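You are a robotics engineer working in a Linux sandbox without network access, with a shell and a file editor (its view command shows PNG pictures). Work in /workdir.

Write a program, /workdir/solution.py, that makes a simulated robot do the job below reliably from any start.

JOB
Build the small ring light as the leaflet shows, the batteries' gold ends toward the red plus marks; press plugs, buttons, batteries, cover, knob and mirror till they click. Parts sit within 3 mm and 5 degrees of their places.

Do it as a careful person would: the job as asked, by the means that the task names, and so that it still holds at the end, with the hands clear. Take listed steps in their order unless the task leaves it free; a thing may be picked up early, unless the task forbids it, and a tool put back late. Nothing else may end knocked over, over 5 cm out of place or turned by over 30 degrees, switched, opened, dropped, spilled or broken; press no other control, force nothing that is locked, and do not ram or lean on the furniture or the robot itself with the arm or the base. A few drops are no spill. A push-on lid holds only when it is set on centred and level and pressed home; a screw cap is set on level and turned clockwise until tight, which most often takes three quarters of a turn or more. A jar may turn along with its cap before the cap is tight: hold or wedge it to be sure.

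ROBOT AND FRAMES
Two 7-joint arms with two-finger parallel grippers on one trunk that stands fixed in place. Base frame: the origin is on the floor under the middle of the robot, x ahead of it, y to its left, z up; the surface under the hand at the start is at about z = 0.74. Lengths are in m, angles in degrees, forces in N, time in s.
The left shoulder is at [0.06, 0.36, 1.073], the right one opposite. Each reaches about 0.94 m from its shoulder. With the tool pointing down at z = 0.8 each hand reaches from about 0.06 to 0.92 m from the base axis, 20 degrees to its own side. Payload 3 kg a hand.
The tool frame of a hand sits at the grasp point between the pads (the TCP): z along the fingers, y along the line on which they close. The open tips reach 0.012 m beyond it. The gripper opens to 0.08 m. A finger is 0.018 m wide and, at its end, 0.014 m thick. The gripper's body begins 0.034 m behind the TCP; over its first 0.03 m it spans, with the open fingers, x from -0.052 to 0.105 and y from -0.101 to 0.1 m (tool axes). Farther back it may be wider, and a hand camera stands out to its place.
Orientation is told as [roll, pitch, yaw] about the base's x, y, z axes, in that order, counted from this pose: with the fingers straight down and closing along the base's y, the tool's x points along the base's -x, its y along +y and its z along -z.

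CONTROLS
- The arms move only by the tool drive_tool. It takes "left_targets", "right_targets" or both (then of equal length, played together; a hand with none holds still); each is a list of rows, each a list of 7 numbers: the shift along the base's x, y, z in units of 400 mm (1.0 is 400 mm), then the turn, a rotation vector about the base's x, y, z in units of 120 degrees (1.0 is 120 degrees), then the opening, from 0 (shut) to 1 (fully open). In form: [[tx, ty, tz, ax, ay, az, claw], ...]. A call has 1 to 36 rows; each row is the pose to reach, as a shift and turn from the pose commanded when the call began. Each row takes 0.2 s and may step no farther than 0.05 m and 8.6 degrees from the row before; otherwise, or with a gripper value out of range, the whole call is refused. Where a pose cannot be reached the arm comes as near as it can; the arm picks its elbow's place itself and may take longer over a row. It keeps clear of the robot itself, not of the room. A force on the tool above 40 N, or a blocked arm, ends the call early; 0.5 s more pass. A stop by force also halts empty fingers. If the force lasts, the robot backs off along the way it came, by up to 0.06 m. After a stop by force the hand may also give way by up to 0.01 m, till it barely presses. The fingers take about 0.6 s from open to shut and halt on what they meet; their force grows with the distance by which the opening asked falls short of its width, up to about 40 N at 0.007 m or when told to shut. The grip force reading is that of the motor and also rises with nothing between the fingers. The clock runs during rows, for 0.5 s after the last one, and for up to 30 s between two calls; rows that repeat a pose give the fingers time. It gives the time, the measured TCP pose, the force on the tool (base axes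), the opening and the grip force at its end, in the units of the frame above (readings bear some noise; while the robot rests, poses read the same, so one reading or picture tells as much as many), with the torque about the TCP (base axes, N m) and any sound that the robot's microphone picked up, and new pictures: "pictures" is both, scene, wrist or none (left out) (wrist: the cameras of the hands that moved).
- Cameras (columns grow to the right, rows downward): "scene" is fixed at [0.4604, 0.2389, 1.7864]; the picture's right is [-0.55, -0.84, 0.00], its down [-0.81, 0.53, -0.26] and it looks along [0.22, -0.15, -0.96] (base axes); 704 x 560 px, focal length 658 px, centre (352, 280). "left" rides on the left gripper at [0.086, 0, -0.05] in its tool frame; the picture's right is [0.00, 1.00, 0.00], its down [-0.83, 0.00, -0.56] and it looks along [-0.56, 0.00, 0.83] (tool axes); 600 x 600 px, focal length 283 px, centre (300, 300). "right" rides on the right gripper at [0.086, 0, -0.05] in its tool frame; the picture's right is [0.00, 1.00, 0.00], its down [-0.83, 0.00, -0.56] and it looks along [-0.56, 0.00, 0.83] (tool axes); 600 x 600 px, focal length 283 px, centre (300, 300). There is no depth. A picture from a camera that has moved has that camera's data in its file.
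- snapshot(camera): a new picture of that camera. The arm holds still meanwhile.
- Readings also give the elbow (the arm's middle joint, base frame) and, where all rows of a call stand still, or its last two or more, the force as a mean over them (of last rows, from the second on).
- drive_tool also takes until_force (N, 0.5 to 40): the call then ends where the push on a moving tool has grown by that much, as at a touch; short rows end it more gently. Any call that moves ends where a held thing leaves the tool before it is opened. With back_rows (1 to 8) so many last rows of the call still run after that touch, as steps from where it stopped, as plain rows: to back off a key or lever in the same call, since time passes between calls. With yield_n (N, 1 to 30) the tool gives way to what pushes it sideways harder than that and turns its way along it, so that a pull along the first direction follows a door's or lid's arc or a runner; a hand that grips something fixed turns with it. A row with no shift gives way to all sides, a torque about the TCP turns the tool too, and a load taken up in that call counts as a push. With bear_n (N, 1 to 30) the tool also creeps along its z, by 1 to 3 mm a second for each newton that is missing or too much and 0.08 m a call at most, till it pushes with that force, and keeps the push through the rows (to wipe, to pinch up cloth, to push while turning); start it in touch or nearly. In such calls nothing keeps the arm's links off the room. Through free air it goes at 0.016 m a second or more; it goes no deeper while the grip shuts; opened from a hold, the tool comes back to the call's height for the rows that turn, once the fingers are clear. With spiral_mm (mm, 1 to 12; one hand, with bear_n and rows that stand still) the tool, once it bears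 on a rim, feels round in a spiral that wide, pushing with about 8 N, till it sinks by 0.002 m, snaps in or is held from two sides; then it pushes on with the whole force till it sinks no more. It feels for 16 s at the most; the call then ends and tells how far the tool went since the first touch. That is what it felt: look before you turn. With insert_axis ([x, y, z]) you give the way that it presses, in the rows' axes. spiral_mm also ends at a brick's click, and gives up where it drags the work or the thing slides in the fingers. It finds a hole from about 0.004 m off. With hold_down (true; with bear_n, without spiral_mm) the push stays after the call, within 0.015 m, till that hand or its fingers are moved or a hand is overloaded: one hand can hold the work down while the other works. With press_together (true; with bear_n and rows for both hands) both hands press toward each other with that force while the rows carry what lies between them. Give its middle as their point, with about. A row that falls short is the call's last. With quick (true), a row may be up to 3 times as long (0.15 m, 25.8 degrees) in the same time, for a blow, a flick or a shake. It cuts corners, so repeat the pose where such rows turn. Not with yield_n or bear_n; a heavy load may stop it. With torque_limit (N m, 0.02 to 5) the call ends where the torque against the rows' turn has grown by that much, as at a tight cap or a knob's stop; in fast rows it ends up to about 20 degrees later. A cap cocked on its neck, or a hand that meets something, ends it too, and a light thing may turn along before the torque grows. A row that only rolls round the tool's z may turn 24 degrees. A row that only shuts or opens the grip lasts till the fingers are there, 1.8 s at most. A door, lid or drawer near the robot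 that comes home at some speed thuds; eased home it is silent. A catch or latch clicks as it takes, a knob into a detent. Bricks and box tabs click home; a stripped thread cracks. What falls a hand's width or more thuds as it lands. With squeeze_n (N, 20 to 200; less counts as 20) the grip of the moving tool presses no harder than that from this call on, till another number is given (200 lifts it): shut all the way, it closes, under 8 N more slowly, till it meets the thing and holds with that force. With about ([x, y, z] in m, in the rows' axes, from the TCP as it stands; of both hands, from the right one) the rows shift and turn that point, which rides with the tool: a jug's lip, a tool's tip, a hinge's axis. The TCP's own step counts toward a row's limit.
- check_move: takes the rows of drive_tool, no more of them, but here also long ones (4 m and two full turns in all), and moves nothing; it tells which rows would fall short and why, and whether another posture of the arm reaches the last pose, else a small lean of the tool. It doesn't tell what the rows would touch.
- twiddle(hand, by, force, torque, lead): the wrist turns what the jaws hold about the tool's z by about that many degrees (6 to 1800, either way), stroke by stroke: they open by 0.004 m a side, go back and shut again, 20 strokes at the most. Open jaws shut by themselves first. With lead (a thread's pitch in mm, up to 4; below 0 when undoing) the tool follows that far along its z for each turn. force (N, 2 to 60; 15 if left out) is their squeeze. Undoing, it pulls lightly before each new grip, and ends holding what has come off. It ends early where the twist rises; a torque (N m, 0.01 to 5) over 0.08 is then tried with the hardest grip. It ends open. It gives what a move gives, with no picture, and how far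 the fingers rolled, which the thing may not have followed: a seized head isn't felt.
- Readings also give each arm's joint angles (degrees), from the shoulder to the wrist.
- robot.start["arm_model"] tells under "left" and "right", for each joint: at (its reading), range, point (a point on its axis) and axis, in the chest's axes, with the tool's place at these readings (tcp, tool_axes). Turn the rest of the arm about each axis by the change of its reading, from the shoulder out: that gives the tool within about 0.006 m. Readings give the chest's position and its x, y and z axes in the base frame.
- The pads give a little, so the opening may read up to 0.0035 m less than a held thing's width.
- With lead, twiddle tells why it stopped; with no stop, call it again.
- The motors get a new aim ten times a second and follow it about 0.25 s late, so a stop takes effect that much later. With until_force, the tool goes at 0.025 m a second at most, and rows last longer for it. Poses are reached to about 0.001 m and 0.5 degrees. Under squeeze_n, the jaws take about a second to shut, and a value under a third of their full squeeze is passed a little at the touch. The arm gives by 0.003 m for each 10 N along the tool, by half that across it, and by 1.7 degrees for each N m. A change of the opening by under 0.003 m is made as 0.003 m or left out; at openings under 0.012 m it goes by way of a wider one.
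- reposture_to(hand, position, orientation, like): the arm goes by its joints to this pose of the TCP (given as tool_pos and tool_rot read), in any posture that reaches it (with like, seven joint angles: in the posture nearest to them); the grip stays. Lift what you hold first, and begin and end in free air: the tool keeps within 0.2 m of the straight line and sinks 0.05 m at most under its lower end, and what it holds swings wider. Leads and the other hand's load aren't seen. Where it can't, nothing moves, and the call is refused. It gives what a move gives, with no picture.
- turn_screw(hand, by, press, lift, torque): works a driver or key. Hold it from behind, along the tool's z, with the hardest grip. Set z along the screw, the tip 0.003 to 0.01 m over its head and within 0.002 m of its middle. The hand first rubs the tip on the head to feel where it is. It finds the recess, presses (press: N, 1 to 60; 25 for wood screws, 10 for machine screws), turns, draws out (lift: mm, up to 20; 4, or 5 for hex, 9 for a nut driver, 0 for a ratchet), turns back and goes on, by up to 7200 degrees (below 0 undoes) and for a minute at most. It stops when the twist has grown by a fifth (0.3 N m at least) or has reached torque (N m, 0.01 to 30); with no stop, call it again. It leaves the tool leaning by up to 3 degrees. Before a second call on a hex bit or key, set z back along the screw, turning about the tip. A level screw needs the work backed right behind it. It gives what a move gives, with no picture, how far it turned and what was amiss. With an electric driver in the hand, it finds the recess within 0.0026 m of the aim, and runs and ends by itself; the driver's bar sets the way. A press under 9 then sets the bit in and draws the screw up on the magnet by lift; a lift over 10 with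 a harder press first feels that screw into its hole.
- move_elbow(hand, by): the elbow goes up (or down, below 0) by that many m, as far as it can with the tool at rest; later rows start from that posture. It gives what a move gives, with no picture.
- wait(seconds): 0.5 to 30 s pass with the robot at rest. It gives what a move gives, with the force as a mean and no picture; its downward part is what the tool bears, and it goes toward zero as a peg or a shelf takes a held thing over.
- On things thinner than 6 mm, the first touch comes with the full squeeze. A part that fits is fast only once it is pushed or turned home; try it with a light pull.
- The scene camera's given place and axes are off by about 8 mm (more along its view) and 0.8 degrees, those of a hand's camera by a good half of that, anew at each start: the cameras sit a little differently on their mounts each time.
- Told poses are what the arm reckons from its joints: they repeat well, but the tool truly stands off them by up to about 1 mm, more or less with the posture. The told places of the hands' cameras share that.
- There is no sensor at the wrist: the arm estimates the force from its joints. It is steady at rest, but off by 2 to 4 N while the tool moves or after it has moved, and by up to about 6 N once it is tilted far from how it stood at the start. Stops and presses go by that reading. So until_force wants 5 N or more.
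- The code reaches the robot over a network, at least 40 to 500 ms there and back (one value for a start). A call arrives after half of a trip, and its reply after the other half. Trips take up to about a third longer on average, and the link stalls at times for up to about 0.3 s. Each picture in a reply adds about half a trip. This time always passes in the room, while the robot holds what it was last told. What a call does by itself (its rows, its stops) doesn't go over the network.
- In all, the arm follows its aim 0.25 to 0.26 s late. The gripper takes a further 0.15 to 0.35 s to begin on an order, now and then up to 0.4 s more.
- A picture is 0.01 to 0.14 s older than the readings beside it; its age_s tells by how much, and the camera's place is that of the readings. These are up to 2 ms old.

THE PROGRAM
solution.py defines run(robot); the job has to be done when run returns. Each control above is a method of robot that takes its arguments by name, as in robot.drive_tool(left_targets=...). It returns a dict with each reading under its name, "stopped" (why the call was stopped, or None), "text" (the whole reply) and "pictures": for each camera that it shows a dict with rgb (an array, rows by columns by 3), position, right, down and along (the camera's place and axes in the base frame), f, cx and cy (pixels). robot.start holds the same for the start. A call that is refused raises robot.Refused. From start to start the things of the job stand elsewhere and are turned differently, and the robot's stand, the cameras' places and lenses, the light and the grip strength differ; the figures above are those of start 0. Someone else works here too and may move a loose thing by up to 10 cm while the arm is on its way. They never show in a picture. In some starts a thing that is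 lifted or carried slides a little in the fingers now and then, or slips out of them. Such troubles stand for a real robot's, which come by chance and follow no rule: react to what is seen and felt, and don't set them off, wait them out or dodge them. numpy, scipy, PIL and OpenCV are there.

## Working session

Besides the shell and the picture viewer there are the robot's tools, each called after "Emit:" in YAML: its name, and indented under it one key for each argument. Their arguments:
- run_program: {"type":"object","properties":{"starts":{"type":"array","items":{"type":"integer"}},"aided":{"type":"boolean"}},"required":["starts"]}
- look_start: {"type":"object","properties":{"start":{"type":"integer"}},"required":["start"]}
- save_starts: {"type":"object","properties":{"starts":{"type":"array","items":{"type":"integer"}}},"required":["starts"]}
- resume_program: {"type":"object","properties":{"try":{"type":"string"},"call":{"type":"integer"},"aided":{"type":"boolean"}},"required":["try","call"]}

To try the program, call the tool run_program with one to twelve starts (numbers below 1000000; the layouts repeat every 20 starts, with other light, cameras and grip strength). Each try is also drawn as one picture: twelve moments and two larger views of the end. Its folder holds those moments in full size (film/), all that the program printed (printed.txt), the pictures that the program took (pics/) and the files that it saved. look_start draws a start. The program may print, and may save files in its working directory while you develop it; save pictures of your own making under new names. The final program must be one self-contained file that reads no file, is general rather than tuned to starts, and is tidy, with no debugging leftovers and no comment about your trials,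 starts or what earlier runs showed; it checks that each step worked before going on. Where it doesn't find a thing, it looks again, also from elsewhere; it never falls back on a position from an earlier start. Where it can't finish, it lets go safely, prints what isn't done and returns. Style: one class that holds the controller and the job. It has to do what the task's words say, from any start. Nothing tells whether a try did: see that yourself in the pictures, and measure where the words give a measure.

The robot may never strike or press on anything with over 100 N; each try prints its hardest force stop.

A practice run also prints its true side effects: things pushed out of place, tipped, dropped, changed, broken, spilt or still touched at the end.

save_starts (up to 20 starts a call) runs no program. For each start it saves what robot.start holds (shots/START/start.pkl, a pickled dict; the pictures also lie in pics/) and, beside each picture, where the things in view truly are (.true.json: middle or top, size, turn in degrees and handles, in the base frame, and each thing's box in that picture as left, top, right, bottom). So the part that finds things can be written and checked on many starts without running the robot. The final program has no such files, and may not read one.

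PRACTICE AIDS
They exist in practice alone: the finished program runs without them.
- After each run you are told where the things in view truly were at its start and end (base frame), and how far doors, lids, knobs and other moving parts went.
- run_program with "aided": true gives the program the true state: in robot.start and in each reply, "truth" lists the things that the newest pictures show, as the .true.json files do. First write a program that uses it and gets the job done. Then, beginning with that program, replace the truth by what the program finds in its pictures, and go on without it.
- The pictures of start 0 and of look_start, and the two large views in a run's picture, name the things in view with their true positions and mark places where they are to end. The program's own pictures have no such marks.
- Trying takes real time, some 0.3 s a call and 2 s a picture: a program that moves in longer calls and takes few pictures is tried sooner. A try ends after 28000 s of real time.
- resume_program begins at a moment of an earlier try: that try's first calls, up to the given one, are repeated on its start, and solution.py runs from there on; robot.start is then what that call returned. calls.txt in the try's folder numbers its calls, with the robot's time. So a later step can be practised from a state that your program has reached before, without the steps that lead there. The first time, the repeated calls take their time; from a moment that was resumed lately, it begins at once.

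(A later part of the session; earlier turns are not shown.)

View /workdir/tmp/m0.png

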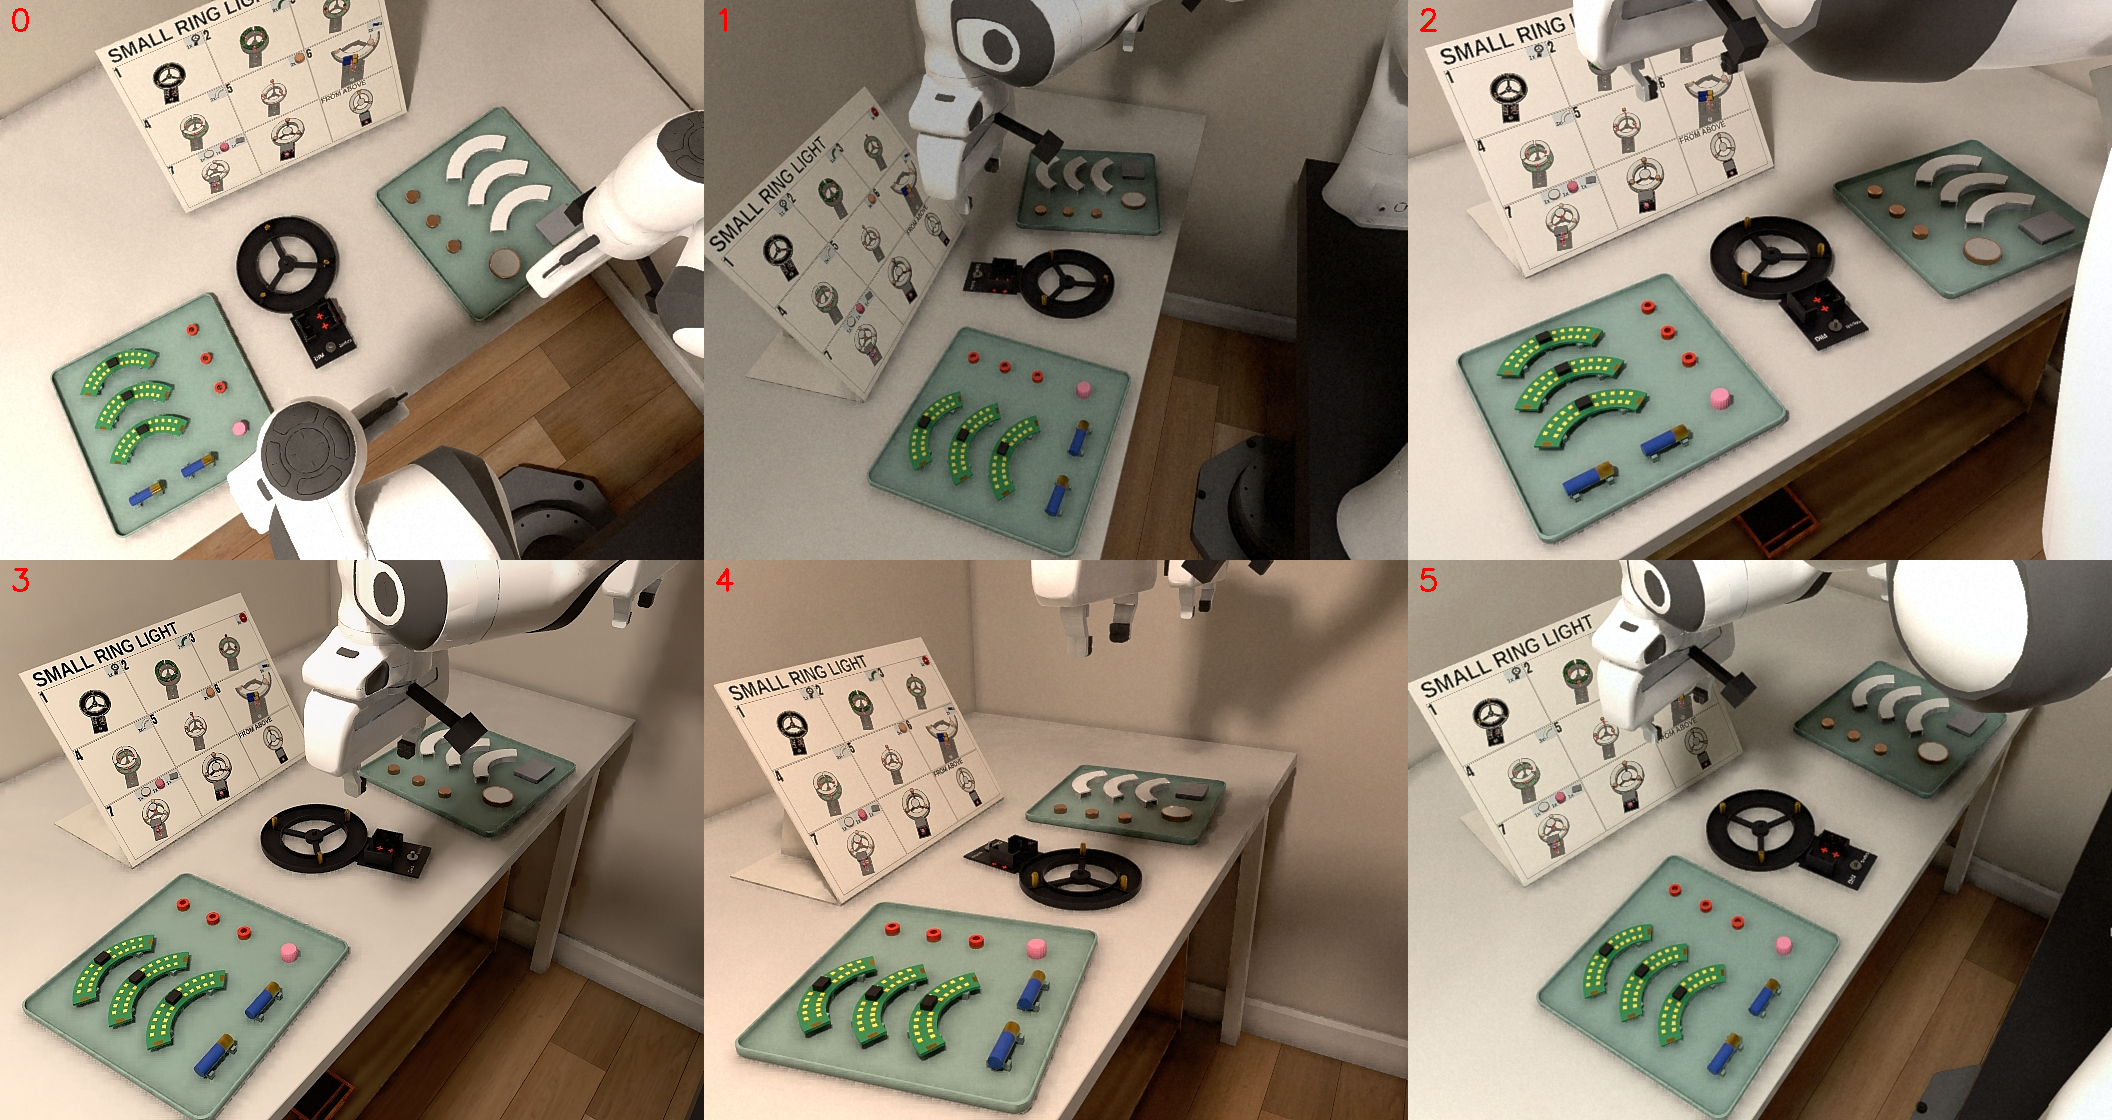

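View /workdir/tmp/m1.png

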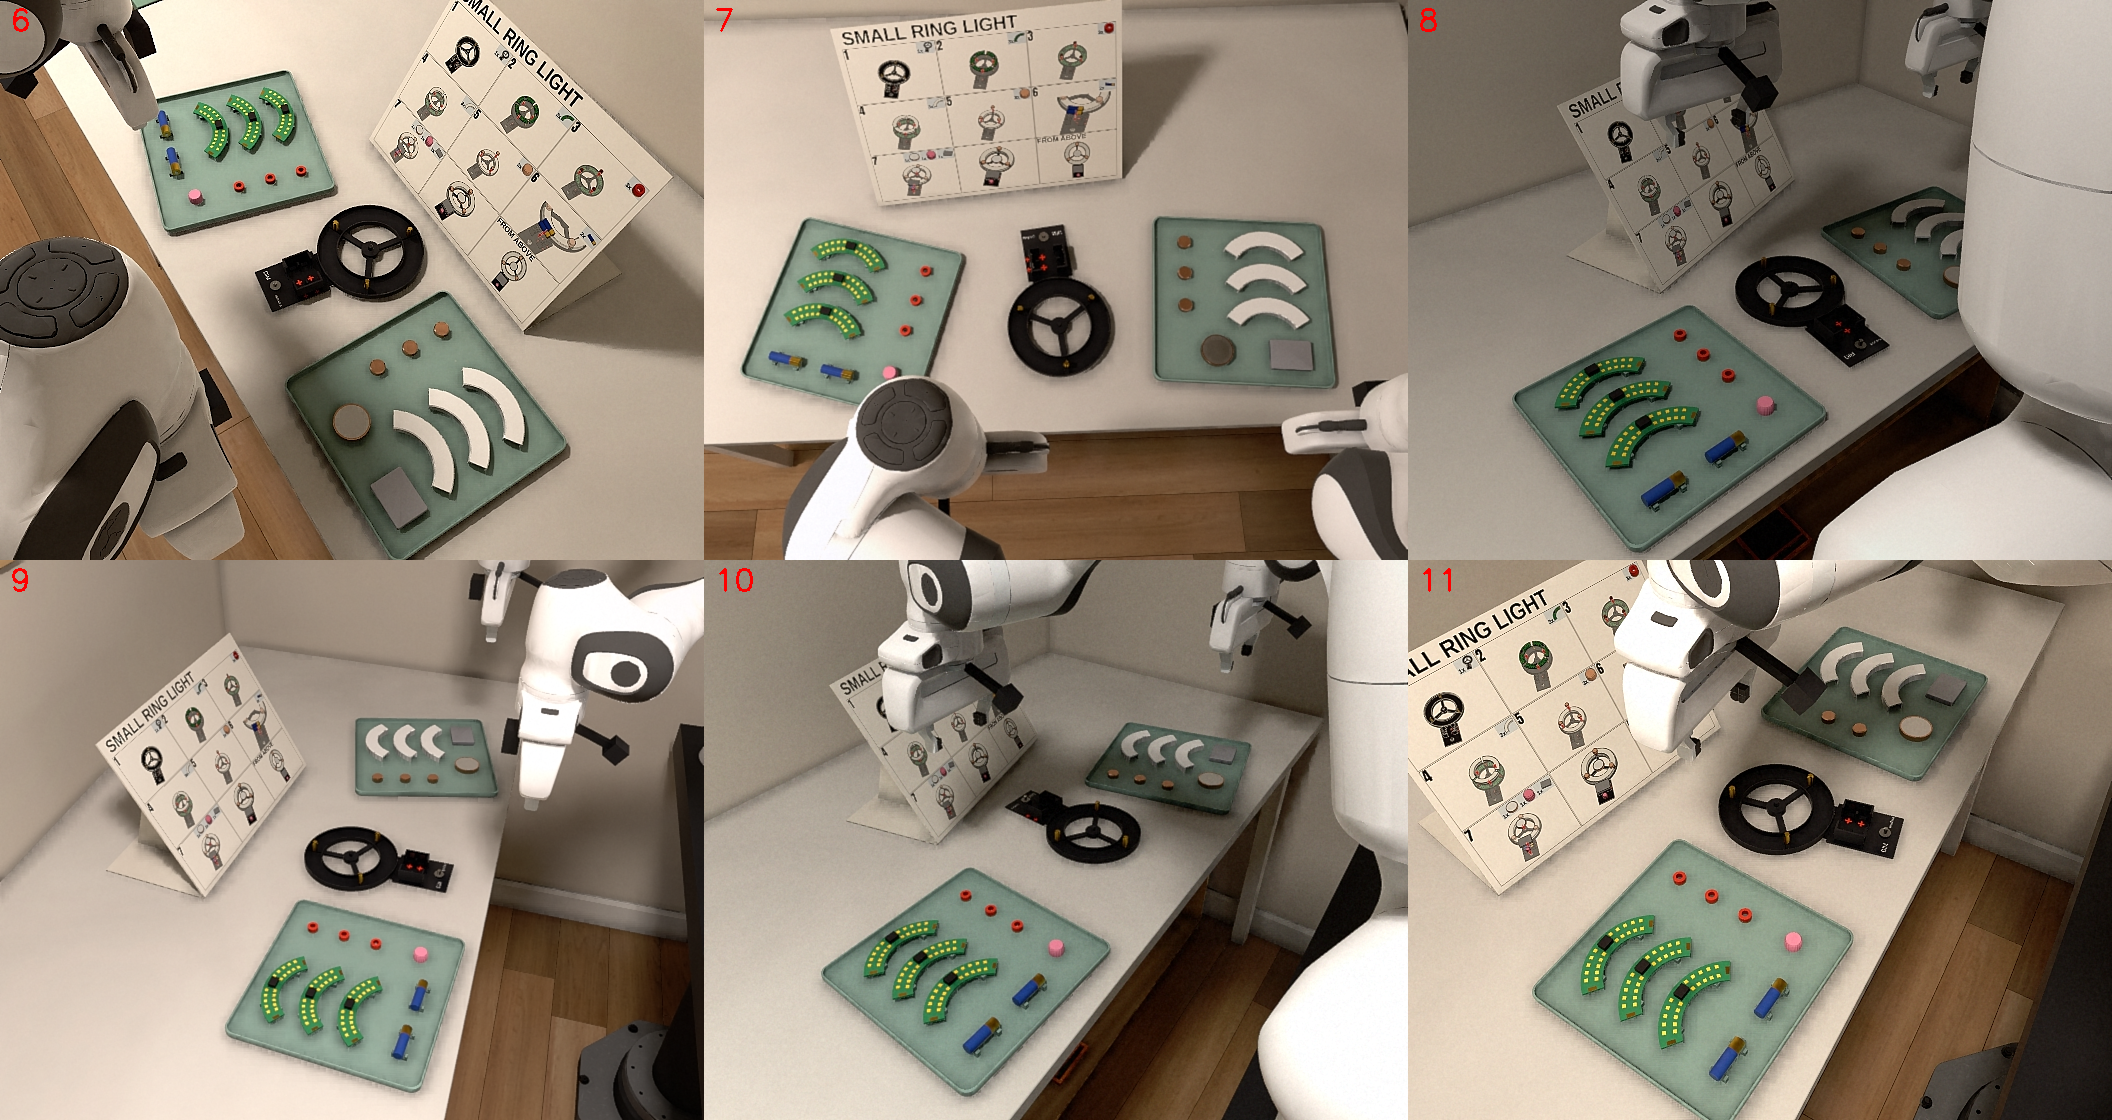

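View /workdir/tmp/m2.png

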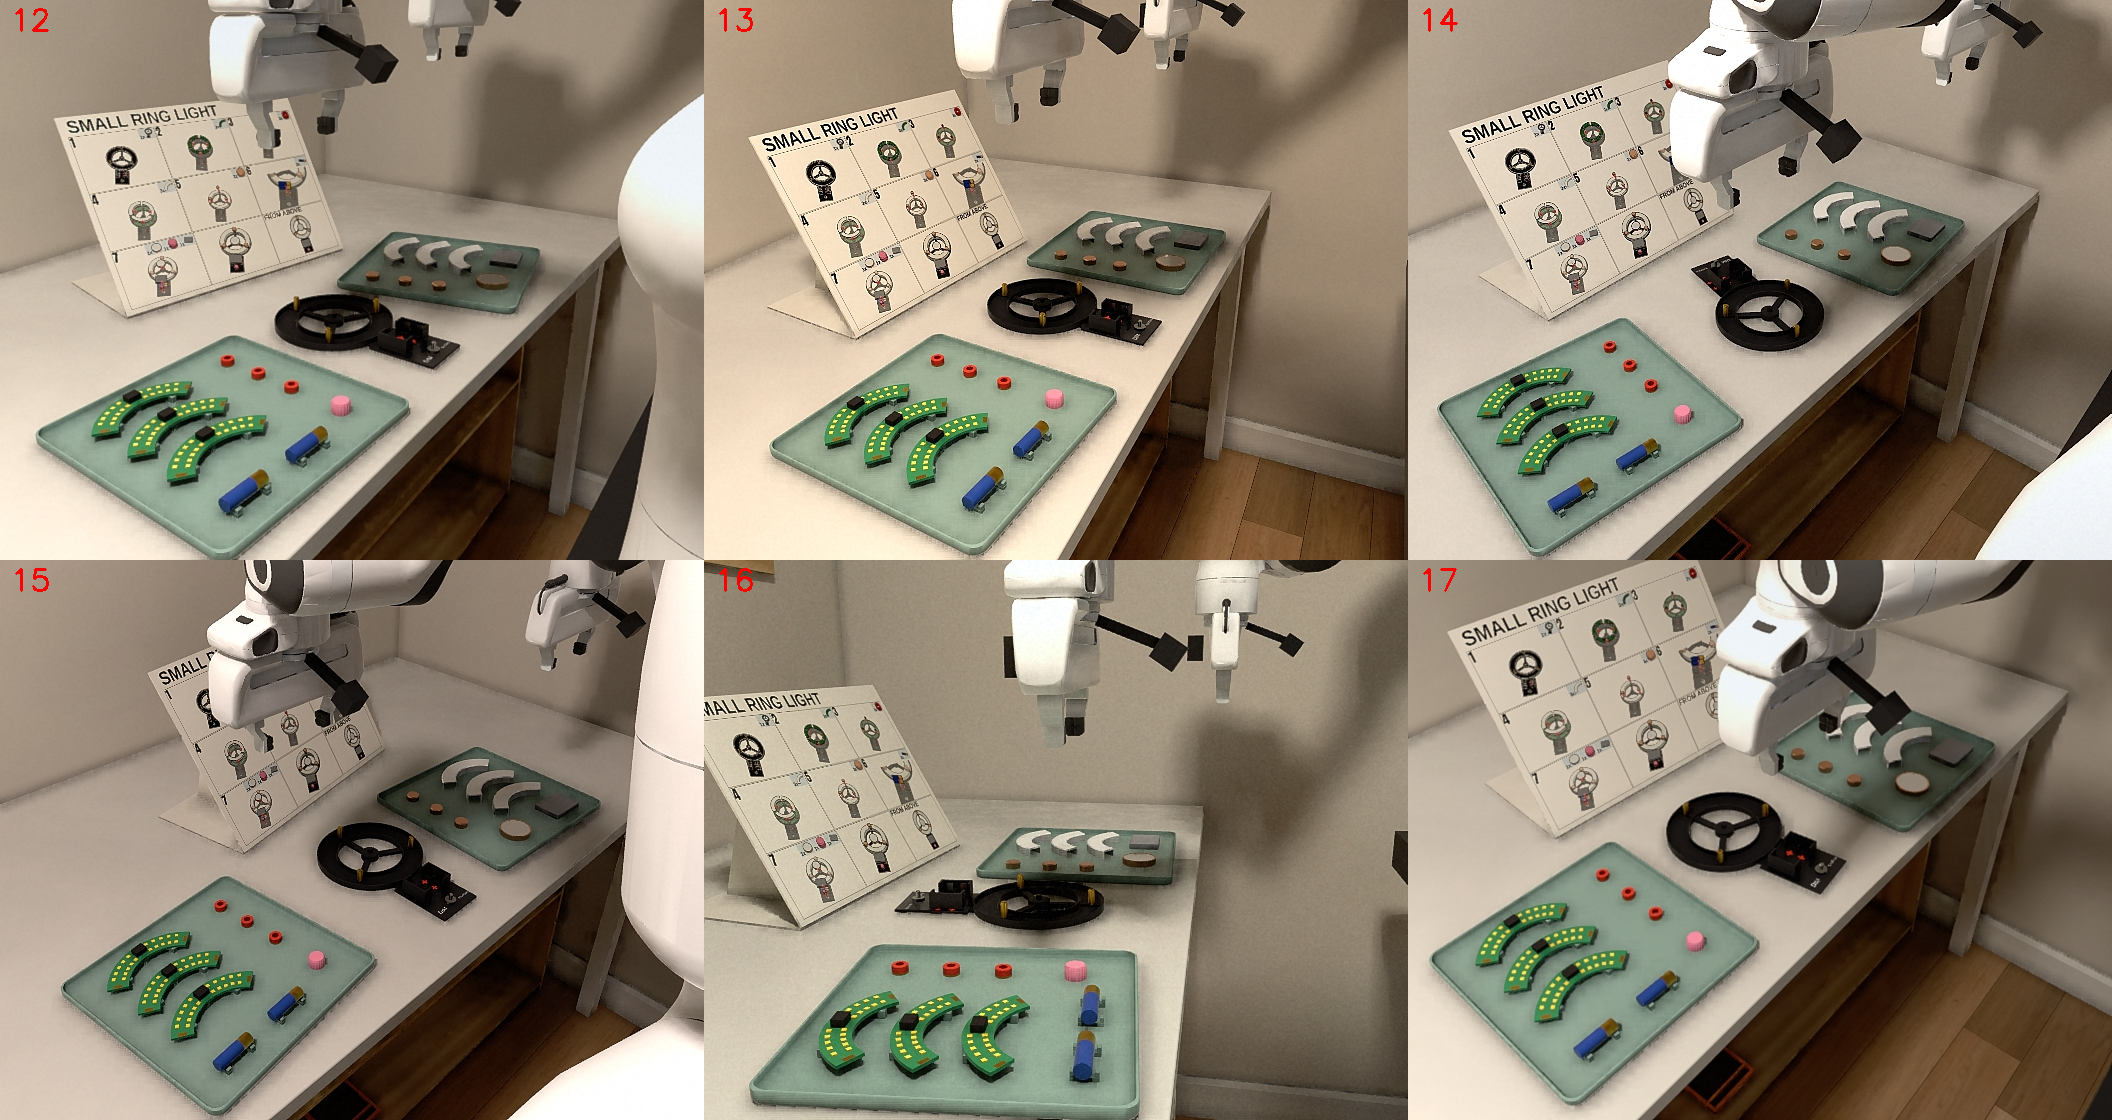

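```bash
cd /workdir; mkdir -p dev; cat > dev/base.py <<'E'
import numpy as np, pickle, json
from scipy.spatial.transform import Rotation as Rot
R0=np.diag([-1.,1,-1])
def ori(r=0,p=0,y=0): return Rot.from_euler('xyz',[r,p,y],degrees=True).as_matrix()@R0
class B:
    def __init__(s,robot):
        s.r=robot; s.last=robot.start; s.cmd={}; s.op={}; s.n=0
        for h in('left','right'):
            s.sync(h); s.op[h]=min(1,s.last[h+'_finger_gap']/0.08)
    def pose(s,h):
        return np.array(s.last[h+'_tool_pos']),ori(*s.last[h+'_tool_rot'])
    def sync(s,h): s.cmd[h]=s.pose(h)
    def rows(s,h,way,step=0.045,astep=8):
        p0,Ra=s.cmd[h]; p,R=p0,Ra; o=s.op[h]; rows=[]
        for q,Q,w in way:
            q=p if q is None else np.array(q,float); Q=R if Q is None else Q; w=o if w is None else w
            rv=Rot.from_matrix(Q@R.T).as_rotvec()
            n=max(1,int(np.ceil(max(np.linalg.norm(q-p)/step,np.degrees(np.linalg.norm(rv))/astep))))
            for i in range(1,n+1):
                t=i/n; Ri=Rot.from_rotvec(rv*t).as_matrix()@R
                rows.append([*((p+(q-p)*t-p0)/0.4),*(np.degrees(Rot.from_matrix(Ri@Ra.T).as_rotvec())/120),w])
            p,R,o=q,Q,w
        return [[float(x) for x in r] for r in rows],(p,R),o
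    def go(s,h,p=None,R=None,o=None,way=None,step=0.045,quiet=False,**k):
        rows,end,o=s.rows(h,way or [(p,R,o)],step)
        s.last=s.r.drive_tool(**{h+'_targets':rows},**k)
        s.cmd[h]=end; s.op[h]=o
        if s.last['stopped'] or k.get('bear_n') or k.get('until_force'): s.sync(h)
        if not quiet: s.show(h)
        return s.last
    def show(s,h):
        L=s.last
        print(L['time_s'],h,L[h+'_tool_pos'],L[h+'_tool_rot'],'F',L[h+'_ft_force'],'T',L[h+'_wrist_torque'],'gap',L[h+'_finger_gap'],L[h+'_finger_force'],'stop',L['stopped'],{k:v for k,v in L.items() if not k.startswith(('left_','right_','chest')) and k not in('pictures','text','stopped','time_s','truth')})
    def save(s,name,cam):
        L=s.last
        pickle.dump({k:v for k,v in L.items()},open(name+'.pkl','wb'))
    def camat(s,h,c,R,name,o=None):
        p=np.array(c)-R@np.array([0.086,0,-0.05])
        s.go(h,p,R,o,pictures='wrist'); s.save(name,h)
E
cat > dev/e1.py <<'E'
def run(robot):
    b=B(robot)
    print(robot.start.get('truth'))
    b.go('right',[0.5,-0.3,1.0],ori())
    print(b.last['text'])
    b.camat('left',[0.72,0.19,1.02],ori(0,-22,0),'leaf0')
    print(b.last['text'])
    b.camat('left',[0.80,0.28,0.99],ori(0,-22,0),'leaf1')
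    b.camat('left',[0.80,0.10,0.99],ori(0,-22,0),'leaf2')
    b.camat('left',[0.78,0.10,0.91],ori(0,-22,0),'leaf3')
    b.camat('left',[0.78,0.28,0.91],ori(0,-22,0),'leaf4')
    b.camat('left',[0.68,0.16,0.92],ori(0,0,0),'h0')
    b.camat('left',[0.72,0.16,0.90],ori(0,20,0),'h1')
    b.camat('left',[0.63,0.17,0.84],ori(0,0,0),'h2')
    b.camat('left',[0.56,0.17,0.84],ori(0,0,0),'h3')
    b.camat('left',[0.65,0.25,0.84],ori(0,0,-90),'h4')
    b.camat('left',[0.65,0.10,0.84],ori(0,0,70),'h5')
    b.camat('left',[0.62,0.45,0.95],ori(0,0,0),'t0')
    b.camat('left',[0.62,0.48,0.83],ori(0,0,0),'t1')
    b.camat('left',[0.53,0.47,0.83],ori(0,0,0),'t2')
    b.camat('left',[0.58,0.36,0.83],ori(0,0,0),'t3')
    b.camat('right',[0.60,-0.17,0.95],ori(0,0,0),'u0')
    b.camat('right',[0.54,-0.22,0.83],ori(0,0,0),'u1')
    b.camat('right',[0.55,-0.10,0.83],ori(0,0,0),'u2')
    print(b.last['truth'])
E
cat dev/base.py dev/e1.py > solution.py
```

```text
(no output)
```

Emit:
run_program:
  starts: [0]
  aided: true

```text
start 0: the program ran to its end; ended at 44 s after 19 calls; force stops 0; side effects: none; picture: runs/003_start0/film.png
truly, at the start (base frame, m): ring light housing middle [0.738, 0.167, 0.753], turned -96.0 degrees; curved lamp board middle [0.786, 0.476, 0.757], turned -95.0 degrees; curved diffuser middle [0.771, -0.206, 0.75], turned -87.0 degrees; curved lamp board middle [0.728, 0.481, 0.757], turned -95.0 degrees; curved diffuser middle [0.713, -0.209, 0.75], turned -87.0 degrees; curved lamp board middle [0.671, 0.486, 0.757], turned -95.0 degrees; curved diffuser middle [0.655, -0.212, 0.75], turned -87.0 degrees; link plug middle [0.776, 0.346, 0.748], turned -95.0 degrees; lock button middle [0.766, -0.076, 0.749], turned -87.0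 degrees; link plug middle [0.724, 0.351, 0.748], turned -95.0 degrees; lock button middle [0.711, -0.079, 0.749], turned -87.0 degrees; link plug middle [0.672, 0.356, 0.748], turned -95.0 degrees; lock button middle [0.656, -0.082, 0.749], turned -87.0 degrees; blue battery middle [0.598, 0.526, 0.755], turned -95.0 degrees; blue battery middle [0.59, 0.442, 0.755], turned -95.0 degrees; battery cover middle [0.59, -0.249, 0.749], turned -87.0 degrees
truly, at the end (base frame, m): ring light housing middle [0.738, 0.167, 0.753], turned -96.0 degrees; curved lamp board middle [0.786, 0.476, 0.757], turned -95.0 degrees; curved diffuser middle [0.771, -0.206, 0.75], turned -87.0 degrees; curved lamp board middle [0.728, 0.481, 0.757], turned -95.0 degrees; curved diffuser middle [0.713, -0.209, 0.75], turned -87.0 degrees; curved lamp board middle [0.671, 0.486, 0.757], turned -95.0 degrees; curved diffuser middle [0.655, -0.212, 0.75], turned -87.0 degrees; link plug middle [0.776, 0.346, 0.748], turned -95.0 degrees; lock button middle [0.766, -0.076, 0.749], turned -87.0 degrees; link plug middle [0.724, 0.351, 0.748], turned -95.0 degrees; lock button middle [0.711, -0.079, 0.749], turned -87.0 degrees; link plug middle [0.672, 0.356, 0.748], turned -95.0 degrees; lock button middle [0.656, -0.082, 0.749], turned -87.0 degrees; blue battery middle [0.598, 0.526, 0.755], turned -95.0 degrees; blue battery middle [0.59, 0.442, 0.755], turned -95.0 degrees; dimmer knob middle [0.602, 0.362, 0.751], turned -95.0 degrees
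6366, -0.1005, 0.7799] [-0.2, 0.1, 0.0] F [-0.6, 0.9, 0.6] T [-0.15, 0.02, -0.18] gap 0.08 0.0 stop None {"right joints allow a turn about the tool's z of": [130.0, -270.0]}
[{'name': 'ring light housing', 'centre': [0.738, 0.167, 0.753], 'size': [0.166, 0.259, 0.027], 'yaw': -96.0, 'tilt': 0, 'foot_top_z': [0.74, 0.767]}, {'name': 'curved lamp board', 'centre': [0.786, 0.476, 0.757], 'size': [0.13, 0.048, 0.01], 'yaw': -95.0, 'tilt': 0, 'foot_top_z': [0.752, 0.762]}, {'name': 'curved diffuser', 'centre': [0.771, -0.206, 0.75], 'size': [0.13, 0.048, 0.013], 'yaw': -87.0, 'tilt': 0, 'foot_top_z': [0.744, 0.757]}, {'name': 'curved lamp board', 'centre': [0.728, 0.481, 0.757], 'size': [0.13, 0.048, 0.01], 'yaw': -95.0, 'tilt': 0, 'foot_top_z': [0.752, 0.762]}, {'name': 'curved diffuser', 'centre': [0.713, -0.209, 0.75], 'size': [0.13, 0.048, 0.013], 'yaw': -87.0, 'tilt': 0, 'foot_top_z': [0.744, 0.757]}, {'name': 'curved lamp board', 'centre': [0.671, 0.486, 0.757], 'size': [0.13, 0.048, 0.01], 'yaw': -95.0, 'tilt': 0, 'foot_top_z': [0.752, 0.762]}, {'name': 'curved diffuser', 'centre': [0.655, -0.212, 0.75], 'size': [0.13, 0.048, 0.013], 'yaw': -87.0, 'tilt': 0, 'foot_top_z': [0.744, 0.757]}, {'name': 'link plug', 'centre': [0.776, 0.346, 0.748], 'size': [0.017, 0.017, 0.009], 'yaw': -95.0, 'tilt': 0, 'foot_top_z': [0.744, 0.753]}, {'name': 'lock button', 'centre': [0.766, -0.076, 0.749], 'size': [0.022, 0.022, 0.01], 'yaw': -87.0, 'tilt': 0, 'foot_top_z': [0.744, 0.754]}, {'name': 'link plug', 'centre': [0.724, 0.351, 0.748], 'size': [0.017, 0.017, 0.009], 'yaw': -95.0, 'tilt': 0, 'foot_top_z': [0.744, 0.753]}, {'name': 'lock button', 'centre': [0.711, -0.079, 0.749], 'size': [0.022, 0.022, 0.01], 'yaw': -87.0, 'tilt': 0, 'foot_top_z': [0.744, 0.754]}, {'name': 'link plug',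 'centre': [0.672, 0.356, 0.748], 'size': [0.017, 0.017, 0.009], 'yaw': -95.0, 'tilt': 0, 'foot_top_z': [0.744, 0.753]}, {'name': 'lock button', 'centre': [0.656, -0.082, 0.749], 'size': [0.022, 0.022, 0.01], 'yaw': -87.0, 'tilt': 0, 'foot_top_z': [0.744, 0.754]}, {'name': 'blue battery', 'centre': [0.598, 0.526, 0.755], 'size': [0.05, 0.014, 0.014], 'yaw': -95.0, 'tilt': 9, 'foot_top_z': [0.747, 0.763]}, {'name': 'blue battery', 'centre': [0.59, 0.442, 0.755], 'size': [0.05, 0.014, 0.014], 'yaw': -95.0, 'tilt': 9, 'foot_top_z': [0.747, 0.763]}, {'name': 'battery cover', 'centre': [0.59, -0.249, 0.749], 'size': [0.064, 0.047, 0.01], 'yaw': -87.0, 'tilt': 0, 'foot_top_z': [0.744, 0.753]}]
```

```bash
cd /workdir; ls runs/003_start0 runs/003_start0/pics; cut -c1-400 runs/003_start0/printed.txt | head -70; cat runs/003_start0/calls.txt | head
```

```text
runs/003_start0:
calls.txt
film
film.png
h0.pkl
h1.pkl
h2.pkl
h3.pkl
h4.pkl
h5.pkl
leaf0.pkl
leaf1.pkl
leaf2.pkl
leaf3.pkl
leaf4.pkl
pics
printed.txt
solution.py
t0.pkl
t1.pkl
t2.pkl
t3.pkl
u0.pkl
u1.pkl
u2.pkl

runs/003_start0/pics:
000_left.json
000_left.png
000_right.json
000_right.png
000_scene.json
000_scene.png
002_left.json
002_left.png
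003_left.json
003_left.png
005_left.json
005_left.png
006_left.json
006_left.png
007_left.json
007_left.png
009_left.json
009_left.png
010_left.json
010_left.png
011_left.json
011_left.png
013_left.json
013_left.png
014_left.json
014_left.png
015_left.json
015_left.png
017_left.json
017_left.png
018_left.json
018_left.png
019_left.json
019_left.png
021_left.json
021_left.png
022_right.json
022_right.png
023_right.json
023_right.png
025_right.json
025_right.png
[{'name': 'ring light housing', 'centre': [0.738, 0.167, 0.753], 'size': [0.166, 0.259, 0.027], 'yaw': -96.0, 'tilt': 0, 'foot_top_z': [0.74, 0.767]}, {'name': 'curved lamp board', 'centre': [0.786, 0.476, 0.757], 'size': [0.13, 0.048, 0.01], 'yaw': -95.0, 'tilt': 0, 'foot_top_z': [0.752, 0.762]}, {'name': 'curved diffuser', 'centre': [0.771, -0.206, 0.75], 'size': [0.13, 0.048, 0.013], 'yaw': -87
1.6 right [0.4996, -0.3004, 1.0003] [0.2, 0.0, 0.1] F [1.0, 1.2, 0.6] T [-0.11, 0.19, -0.16] gap 0.08 0.0 stop None {"right joints allow a turn about the tool's z of": [110.0, -260.0]}
time_s: 1.6
left_tool_pos: [0.4884, 0.265, 1.0105]
left_tool_rot: [0.0, 0.0, 0.1]
left_ft_force: [1.9, 0.2, 0.3]
left_wrist_torque: [-0.04, 0.17, -0.1]
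left_finger_gap: 0.08
left_finger_force: 0.0
left_joint angles: [6.1, -14.2, 6.4, 143.9, 2.1, 50.3, 11.0]
left_elbow: [0.0609, 0.3511, 1.399]
right_tool_pos: [0.4996, -0.3004, 1.0003]
right_tool_rot: [0.2, 0.0, 0.1]
right_ft_force: [1.0, 1.2, 0.6]
right_wrist_torque: [-0.11, 0.19, -0.16]
right_finger_gap: 0.08
right_finger_force: 0.0
right_joint angles: [12.6, -12.4, -4.9, 143.8, -1.1, 48.5, 8.4]
right_elbow: [0.074, -0.364, 1.3988]
right joints allow a turn about the tool's z of: [110.0, -260.0]
chest position: [0.0001, 0.0001, 1.073]
chest axes: [[1.0, -0.0001, 0.0], [0.0001, 1.0, -0.0002], [0.0, 0.0002, 1.0]]
4.7 left [0.8189, 0.1906, 1.0068] [-0.1, -22.1, -0.3] F [1.2, -0.5, -0.4] T [0.09, 0.03, 0.01] gap 0.08 0.1 stop None {"left joints allow a turn about the tool's z of": [250.0, -130.0]}
time_s: 4.7
left_tool_pos: [0.8189, 0.1906, 1.0068]
left_tool_rot: [-0.1, -22.1, -0.3]
left_ft_force: [1.2, -0.5, -0.4]
left_wrist_torque: [0.09, 0.03, 0.01]
left_finger_gap: 0.08
left_finger_force: 0.1
left_joint angles: [9.4, 34.3, 4.7, 85.7, -11.7, 38.9, 20.2]
left_elbow: [0.3019, 0.313, 1.2881]
right_tool_pos: [0.4996, -0.3004, 0.9999]
right_tool_rot: [0.0, 0.0, 0.0]
right_ft_force: [-0.3, -0.6, 1.0]
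right_wrist_torque: [-0.02, -0.1, -0.1]
right_finger_gap: 0.08
right_finger_force: 0.1
right_joint angles: [12.6, -12.4, -4.8, 143.7, -1.4, 48.6, 8.7]
right_elbow: [0.074, -0.364, 1.3988]
left joints allow a turn about the tool's z of: [250.0, -130.0]
chest position: [0.0001, -0.0001, 1.073]
chest axes: [[1.0, 0.0, 0.0], [0.0, 1.0, 0.0], [0.0, 0.0, 1.0]]
7.1 left [0.899, 0.2792, 0.9762] [0.0, -22.1, -0.3] F [0.8, 0.3, 0.6] T [0.12, 0.15, 0.05] gap 0.08 0.1 stop None {"left joints allow a turn about the tool's z of": [230.0, -120.0]}
10.0 left [0.8973, 0.1122, 0.9757] [-0.1, -22.1, -0.2] F [0.3, 0.0, -1.3] T [-0.02, -0.04, -0.01] gap 0.08 0.0 stop None {'left hand out of reach, approached as far as the arm can': 'row 5 (row 5: the arm is stretched; short by 0.013 m and 0.0 degrees)', "left joints allow a turn about the tool's z of": [230.0, -100.0]}
11.8 left [0.8769, 0.1127, 0.8963] [-0.1, -22.1, -0.2] F [1.1, 0.8, 1.3] T [-0.03, 0.09, -0.01] gap 0.08 0.1 stop None {"left joints allow a turn about the tool's z of": [240.0, -110.0]}
13.8 left [0.8762, 0.2912, 0.8955] [-0.2, -22.1, -0.3] F [2.2, -0.4, 1.6] T [0.01, 0.17, -0.01] gap 0.08 0.1 stop None {"left joints allow a turn about the tool's z of": [240.0, -130.0]}
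15.7 left [0.7642, 0.1721, 0.8702] [0.2, -0.3, -0.1] F [0.6, -0.2, 1.1] T [-0.05, -0.04, -0.05] gap 0.08 0.1 stop None {"left joints allow a turn about the tool's z of": [250.0, -120.0]}
17.6 left [0.779, 0.1722, 0.8291] [-0.3, 17.3, -0.1] F [0.7, 0.2, -0.2] T [0.02, 0.04, 0.01] gap 0.08 0.0 stop None {'left hand out of reach, approached as far as the arm can': 'row 3 (row 3: the arm is stretched; short by 0.007 m and 3.0 degrees)', "left joints allow a turn about the tool's z of": [220.0, -110.0]}
20.0 left [0.7107, 0.1823, 0.7961] [-0.1, -2.7, 0.0] F [0.9, 0.1, 0.0] T [0.07, 0.07, 0.04] gap 0.08 0.1 stop None {"left joints allow a turn about the tool's z of": [250.0, -130.0]}
21.4 left [0.6409, 0.1834, 0.7957] [-0.1, -2.7, 0.0] F [-0.6, -0.9, 0.1] T [0.14, -0.1, 0.01] gap 0.08 0.0 stop None {"left joints allow a turn about the tool's z of": [260.0, -140.0]}
24.9 left [0.6453, 0.1763, 0.7962] [0.2, -2.5, -90.3] F [1.1, 0.3, -1.1] T [-0.02, 0.04, 0.04] gap 0.08 0.0 stop None {"left joints allow a turn about the tool's z of": [170.0, -230.0]}
30.1 left [0.6741, 0.1931, 0.7959] [-0.1, -2.3, 69.9] F [0.4, -0.7, -0.1] T [-0.02, -0.16, 0.08] gap 0.08 0.1 stop None {"left joints allow a turn about the tool's z of": [330.0, -60.0]}
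32.9 left [0.7008, 0.4616, 0.9064] [0.1, -2.6, -0.3] F [2.4, 0.7, -0.1] T [-0.24, 0.21, 0.0] gap 0.08 0.0 stop None {"left joints allow a turn about the tool's z of": [230.0, -160.0]}
34.6 left [0.7008, 0.4922, 0.7861] [0.2, -2.6, 0.1] F [1.7, -0.9, 0.5] T [0.12, 0.02, -0.02] gap 0.08 0.0 stop None {"left joints allow a turn about the tool's z of": [230.0, -160.0]}
36.3 left [0.6104, 0.4828, 0.7859] [0.2, -2.9, 0.1] F [1.6, -0.4, 0.9] T [0.12, 0.03, 0.03] gap 0.08 0.1 stop None {"left joints allow a turn about the tool's z of": [240.0, -170.0]}
37.9 left [0.6613, 0.372, 0.7854] [0.3, -2.5, 0.1] F [-0.6, 0.8, 2.0] T [-0.14, -0.08, -0.08] gap 0.08 0.1 stop None {"left joints allow a turn about the tool's z of": [240.0, -160.0]}
40.1 right [0.6856, -0.1695, 0.8999] [-0.1, 0.2, 0.0] F [-1.0, -0.3, 0.0] T [-0.04, -0.08, -0.16] gap 0.08 0.0 stop None {"right joints allow a turn about the tool's z of": [130.0, -250.0]}
41.9 right [0.6256, -0.2204, 0.7802] [0.1, -0.1, 0.0] F [0.6, -0.3, -0.9] T [0.34, 0.12, -0.09] gap 0.08 0.1 stop None {"right joints allow a turn about the tool's z of": [140.0, -260.0]}
43.7 right [0.6366, -0.1005, 0.7799] [-0.2, 0.1, 0.0] F [-0.6, 0.9, 0.6] T [-0.15, 0.02, -0.18] gap 0.08 0.0 stop None {"right joints allow a turn about the tool's z of": [130.0, -270.0]}
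[{'name': 'ring light housing', 'centre': [0.738, 0.167, 0.753], 'size': [0.166, 0.259, 0.027], 'yaw': -96.0, 'tilt': 0, 'foot_top_z': [0.74, 0.767]}, {'name': 'curved lamp board', 'centre': [0.786, 0.476, 0.757], 'size': [0.13, 0.048, 0.01], 'yaw': -95.0, 'tilt': 0, 'foot_top_z': [0.752, 0.762]}, {'name': 'curved diffuser', 'centre': [0.771, -0.206, 0.75], 'size': [0.13, 0.048, 0.013], 'yaw': -87
1 1.6 s drive_tool
2 4.7 s drive_tool
3 7.1 s drive_tool
4 10.0 s drive_tool
5 11.8 s drive_tool
6 13.8 s drive_tool
7 15.7 s drive_tool
8 17.6 s drive_tool
9 20.0 s drive_tool
10 21.4 s drive_tool
```

```bash
cd /workdir; cat > dev/show.py <<'E'
import pickle,sys,cv2,numpy as np
def load(f,cam=None):
    d=pickle.load(open(f,'rb')); P=d['pictures']
    return P[cam] if cam else [P[k] for k in P if k!='scene'][0]
def gam(im,g): return (255*(im/255.)**g).astype(np.uint8)
if __name__=='__main__':
    run=sys.argv[1]; sc=float(sys.argv[2]); g=float(sys.argv[3]); ims=[]
    for n in sys.argv[4:]:
        im=load(f'{run}/{n}.pkl')['rgb'][::-1,::-1,::-1]
        im=cv2.resize(gam(im,g),None,fx=sc,fy=sc,interpolation=cv2.INTER_CUBIC)
        cv2.putText(im,n,(5,20),0,.7,(0,0,255),2); ims.append(im)
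    k=2 if len(ims)<=4 else 3
    k=min(k,len(ims))
    while len(ims)%k: ims.append(ims[0]*0)
    cv2.imwrite('tmp/v.png',np.vstack([np.hstack(ims[i:i+k]) for i in range(0,len(ims),k)]))
E
python3 dev/show.py runs/003_start0 1.6 1 leaf1 leaf2 leaf4 leaf3
```

```text
(no output)
```

View /workdir/tmp/v.png

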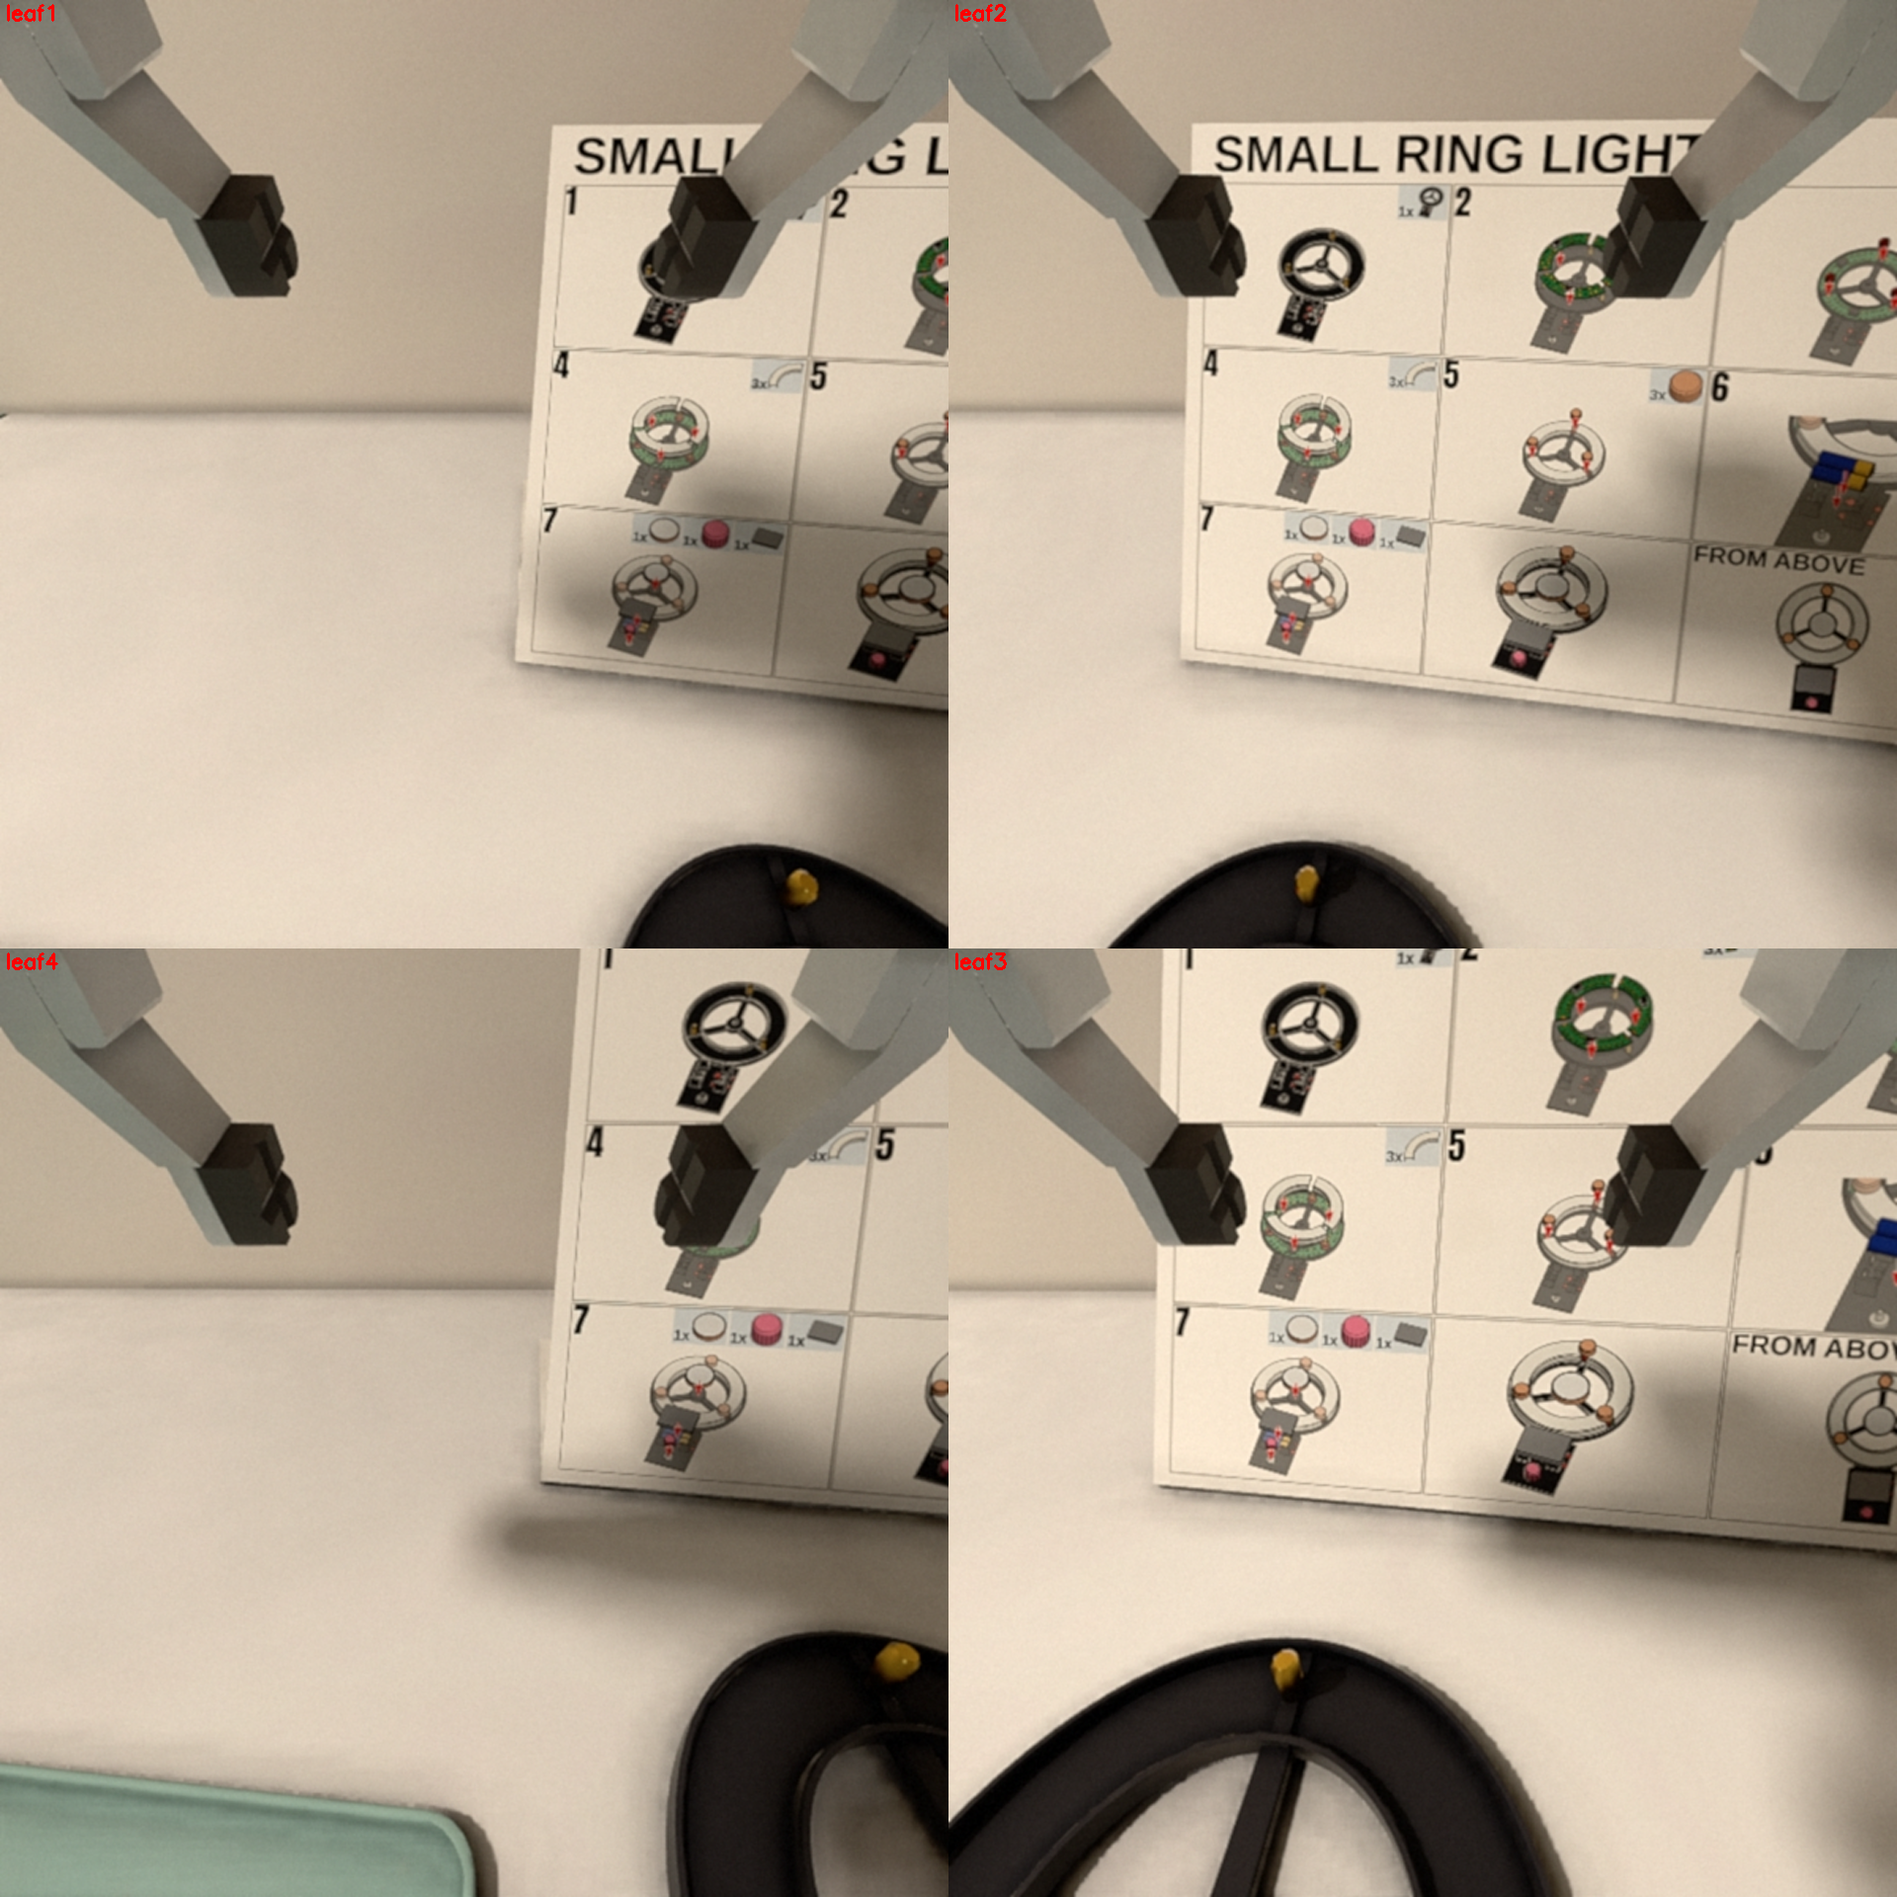

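```bash
cd /workdir; python3 dev/show.py runs/003_start0 1.5 0.55 h0 h2 h4 h5
```

```text
(no output)
```

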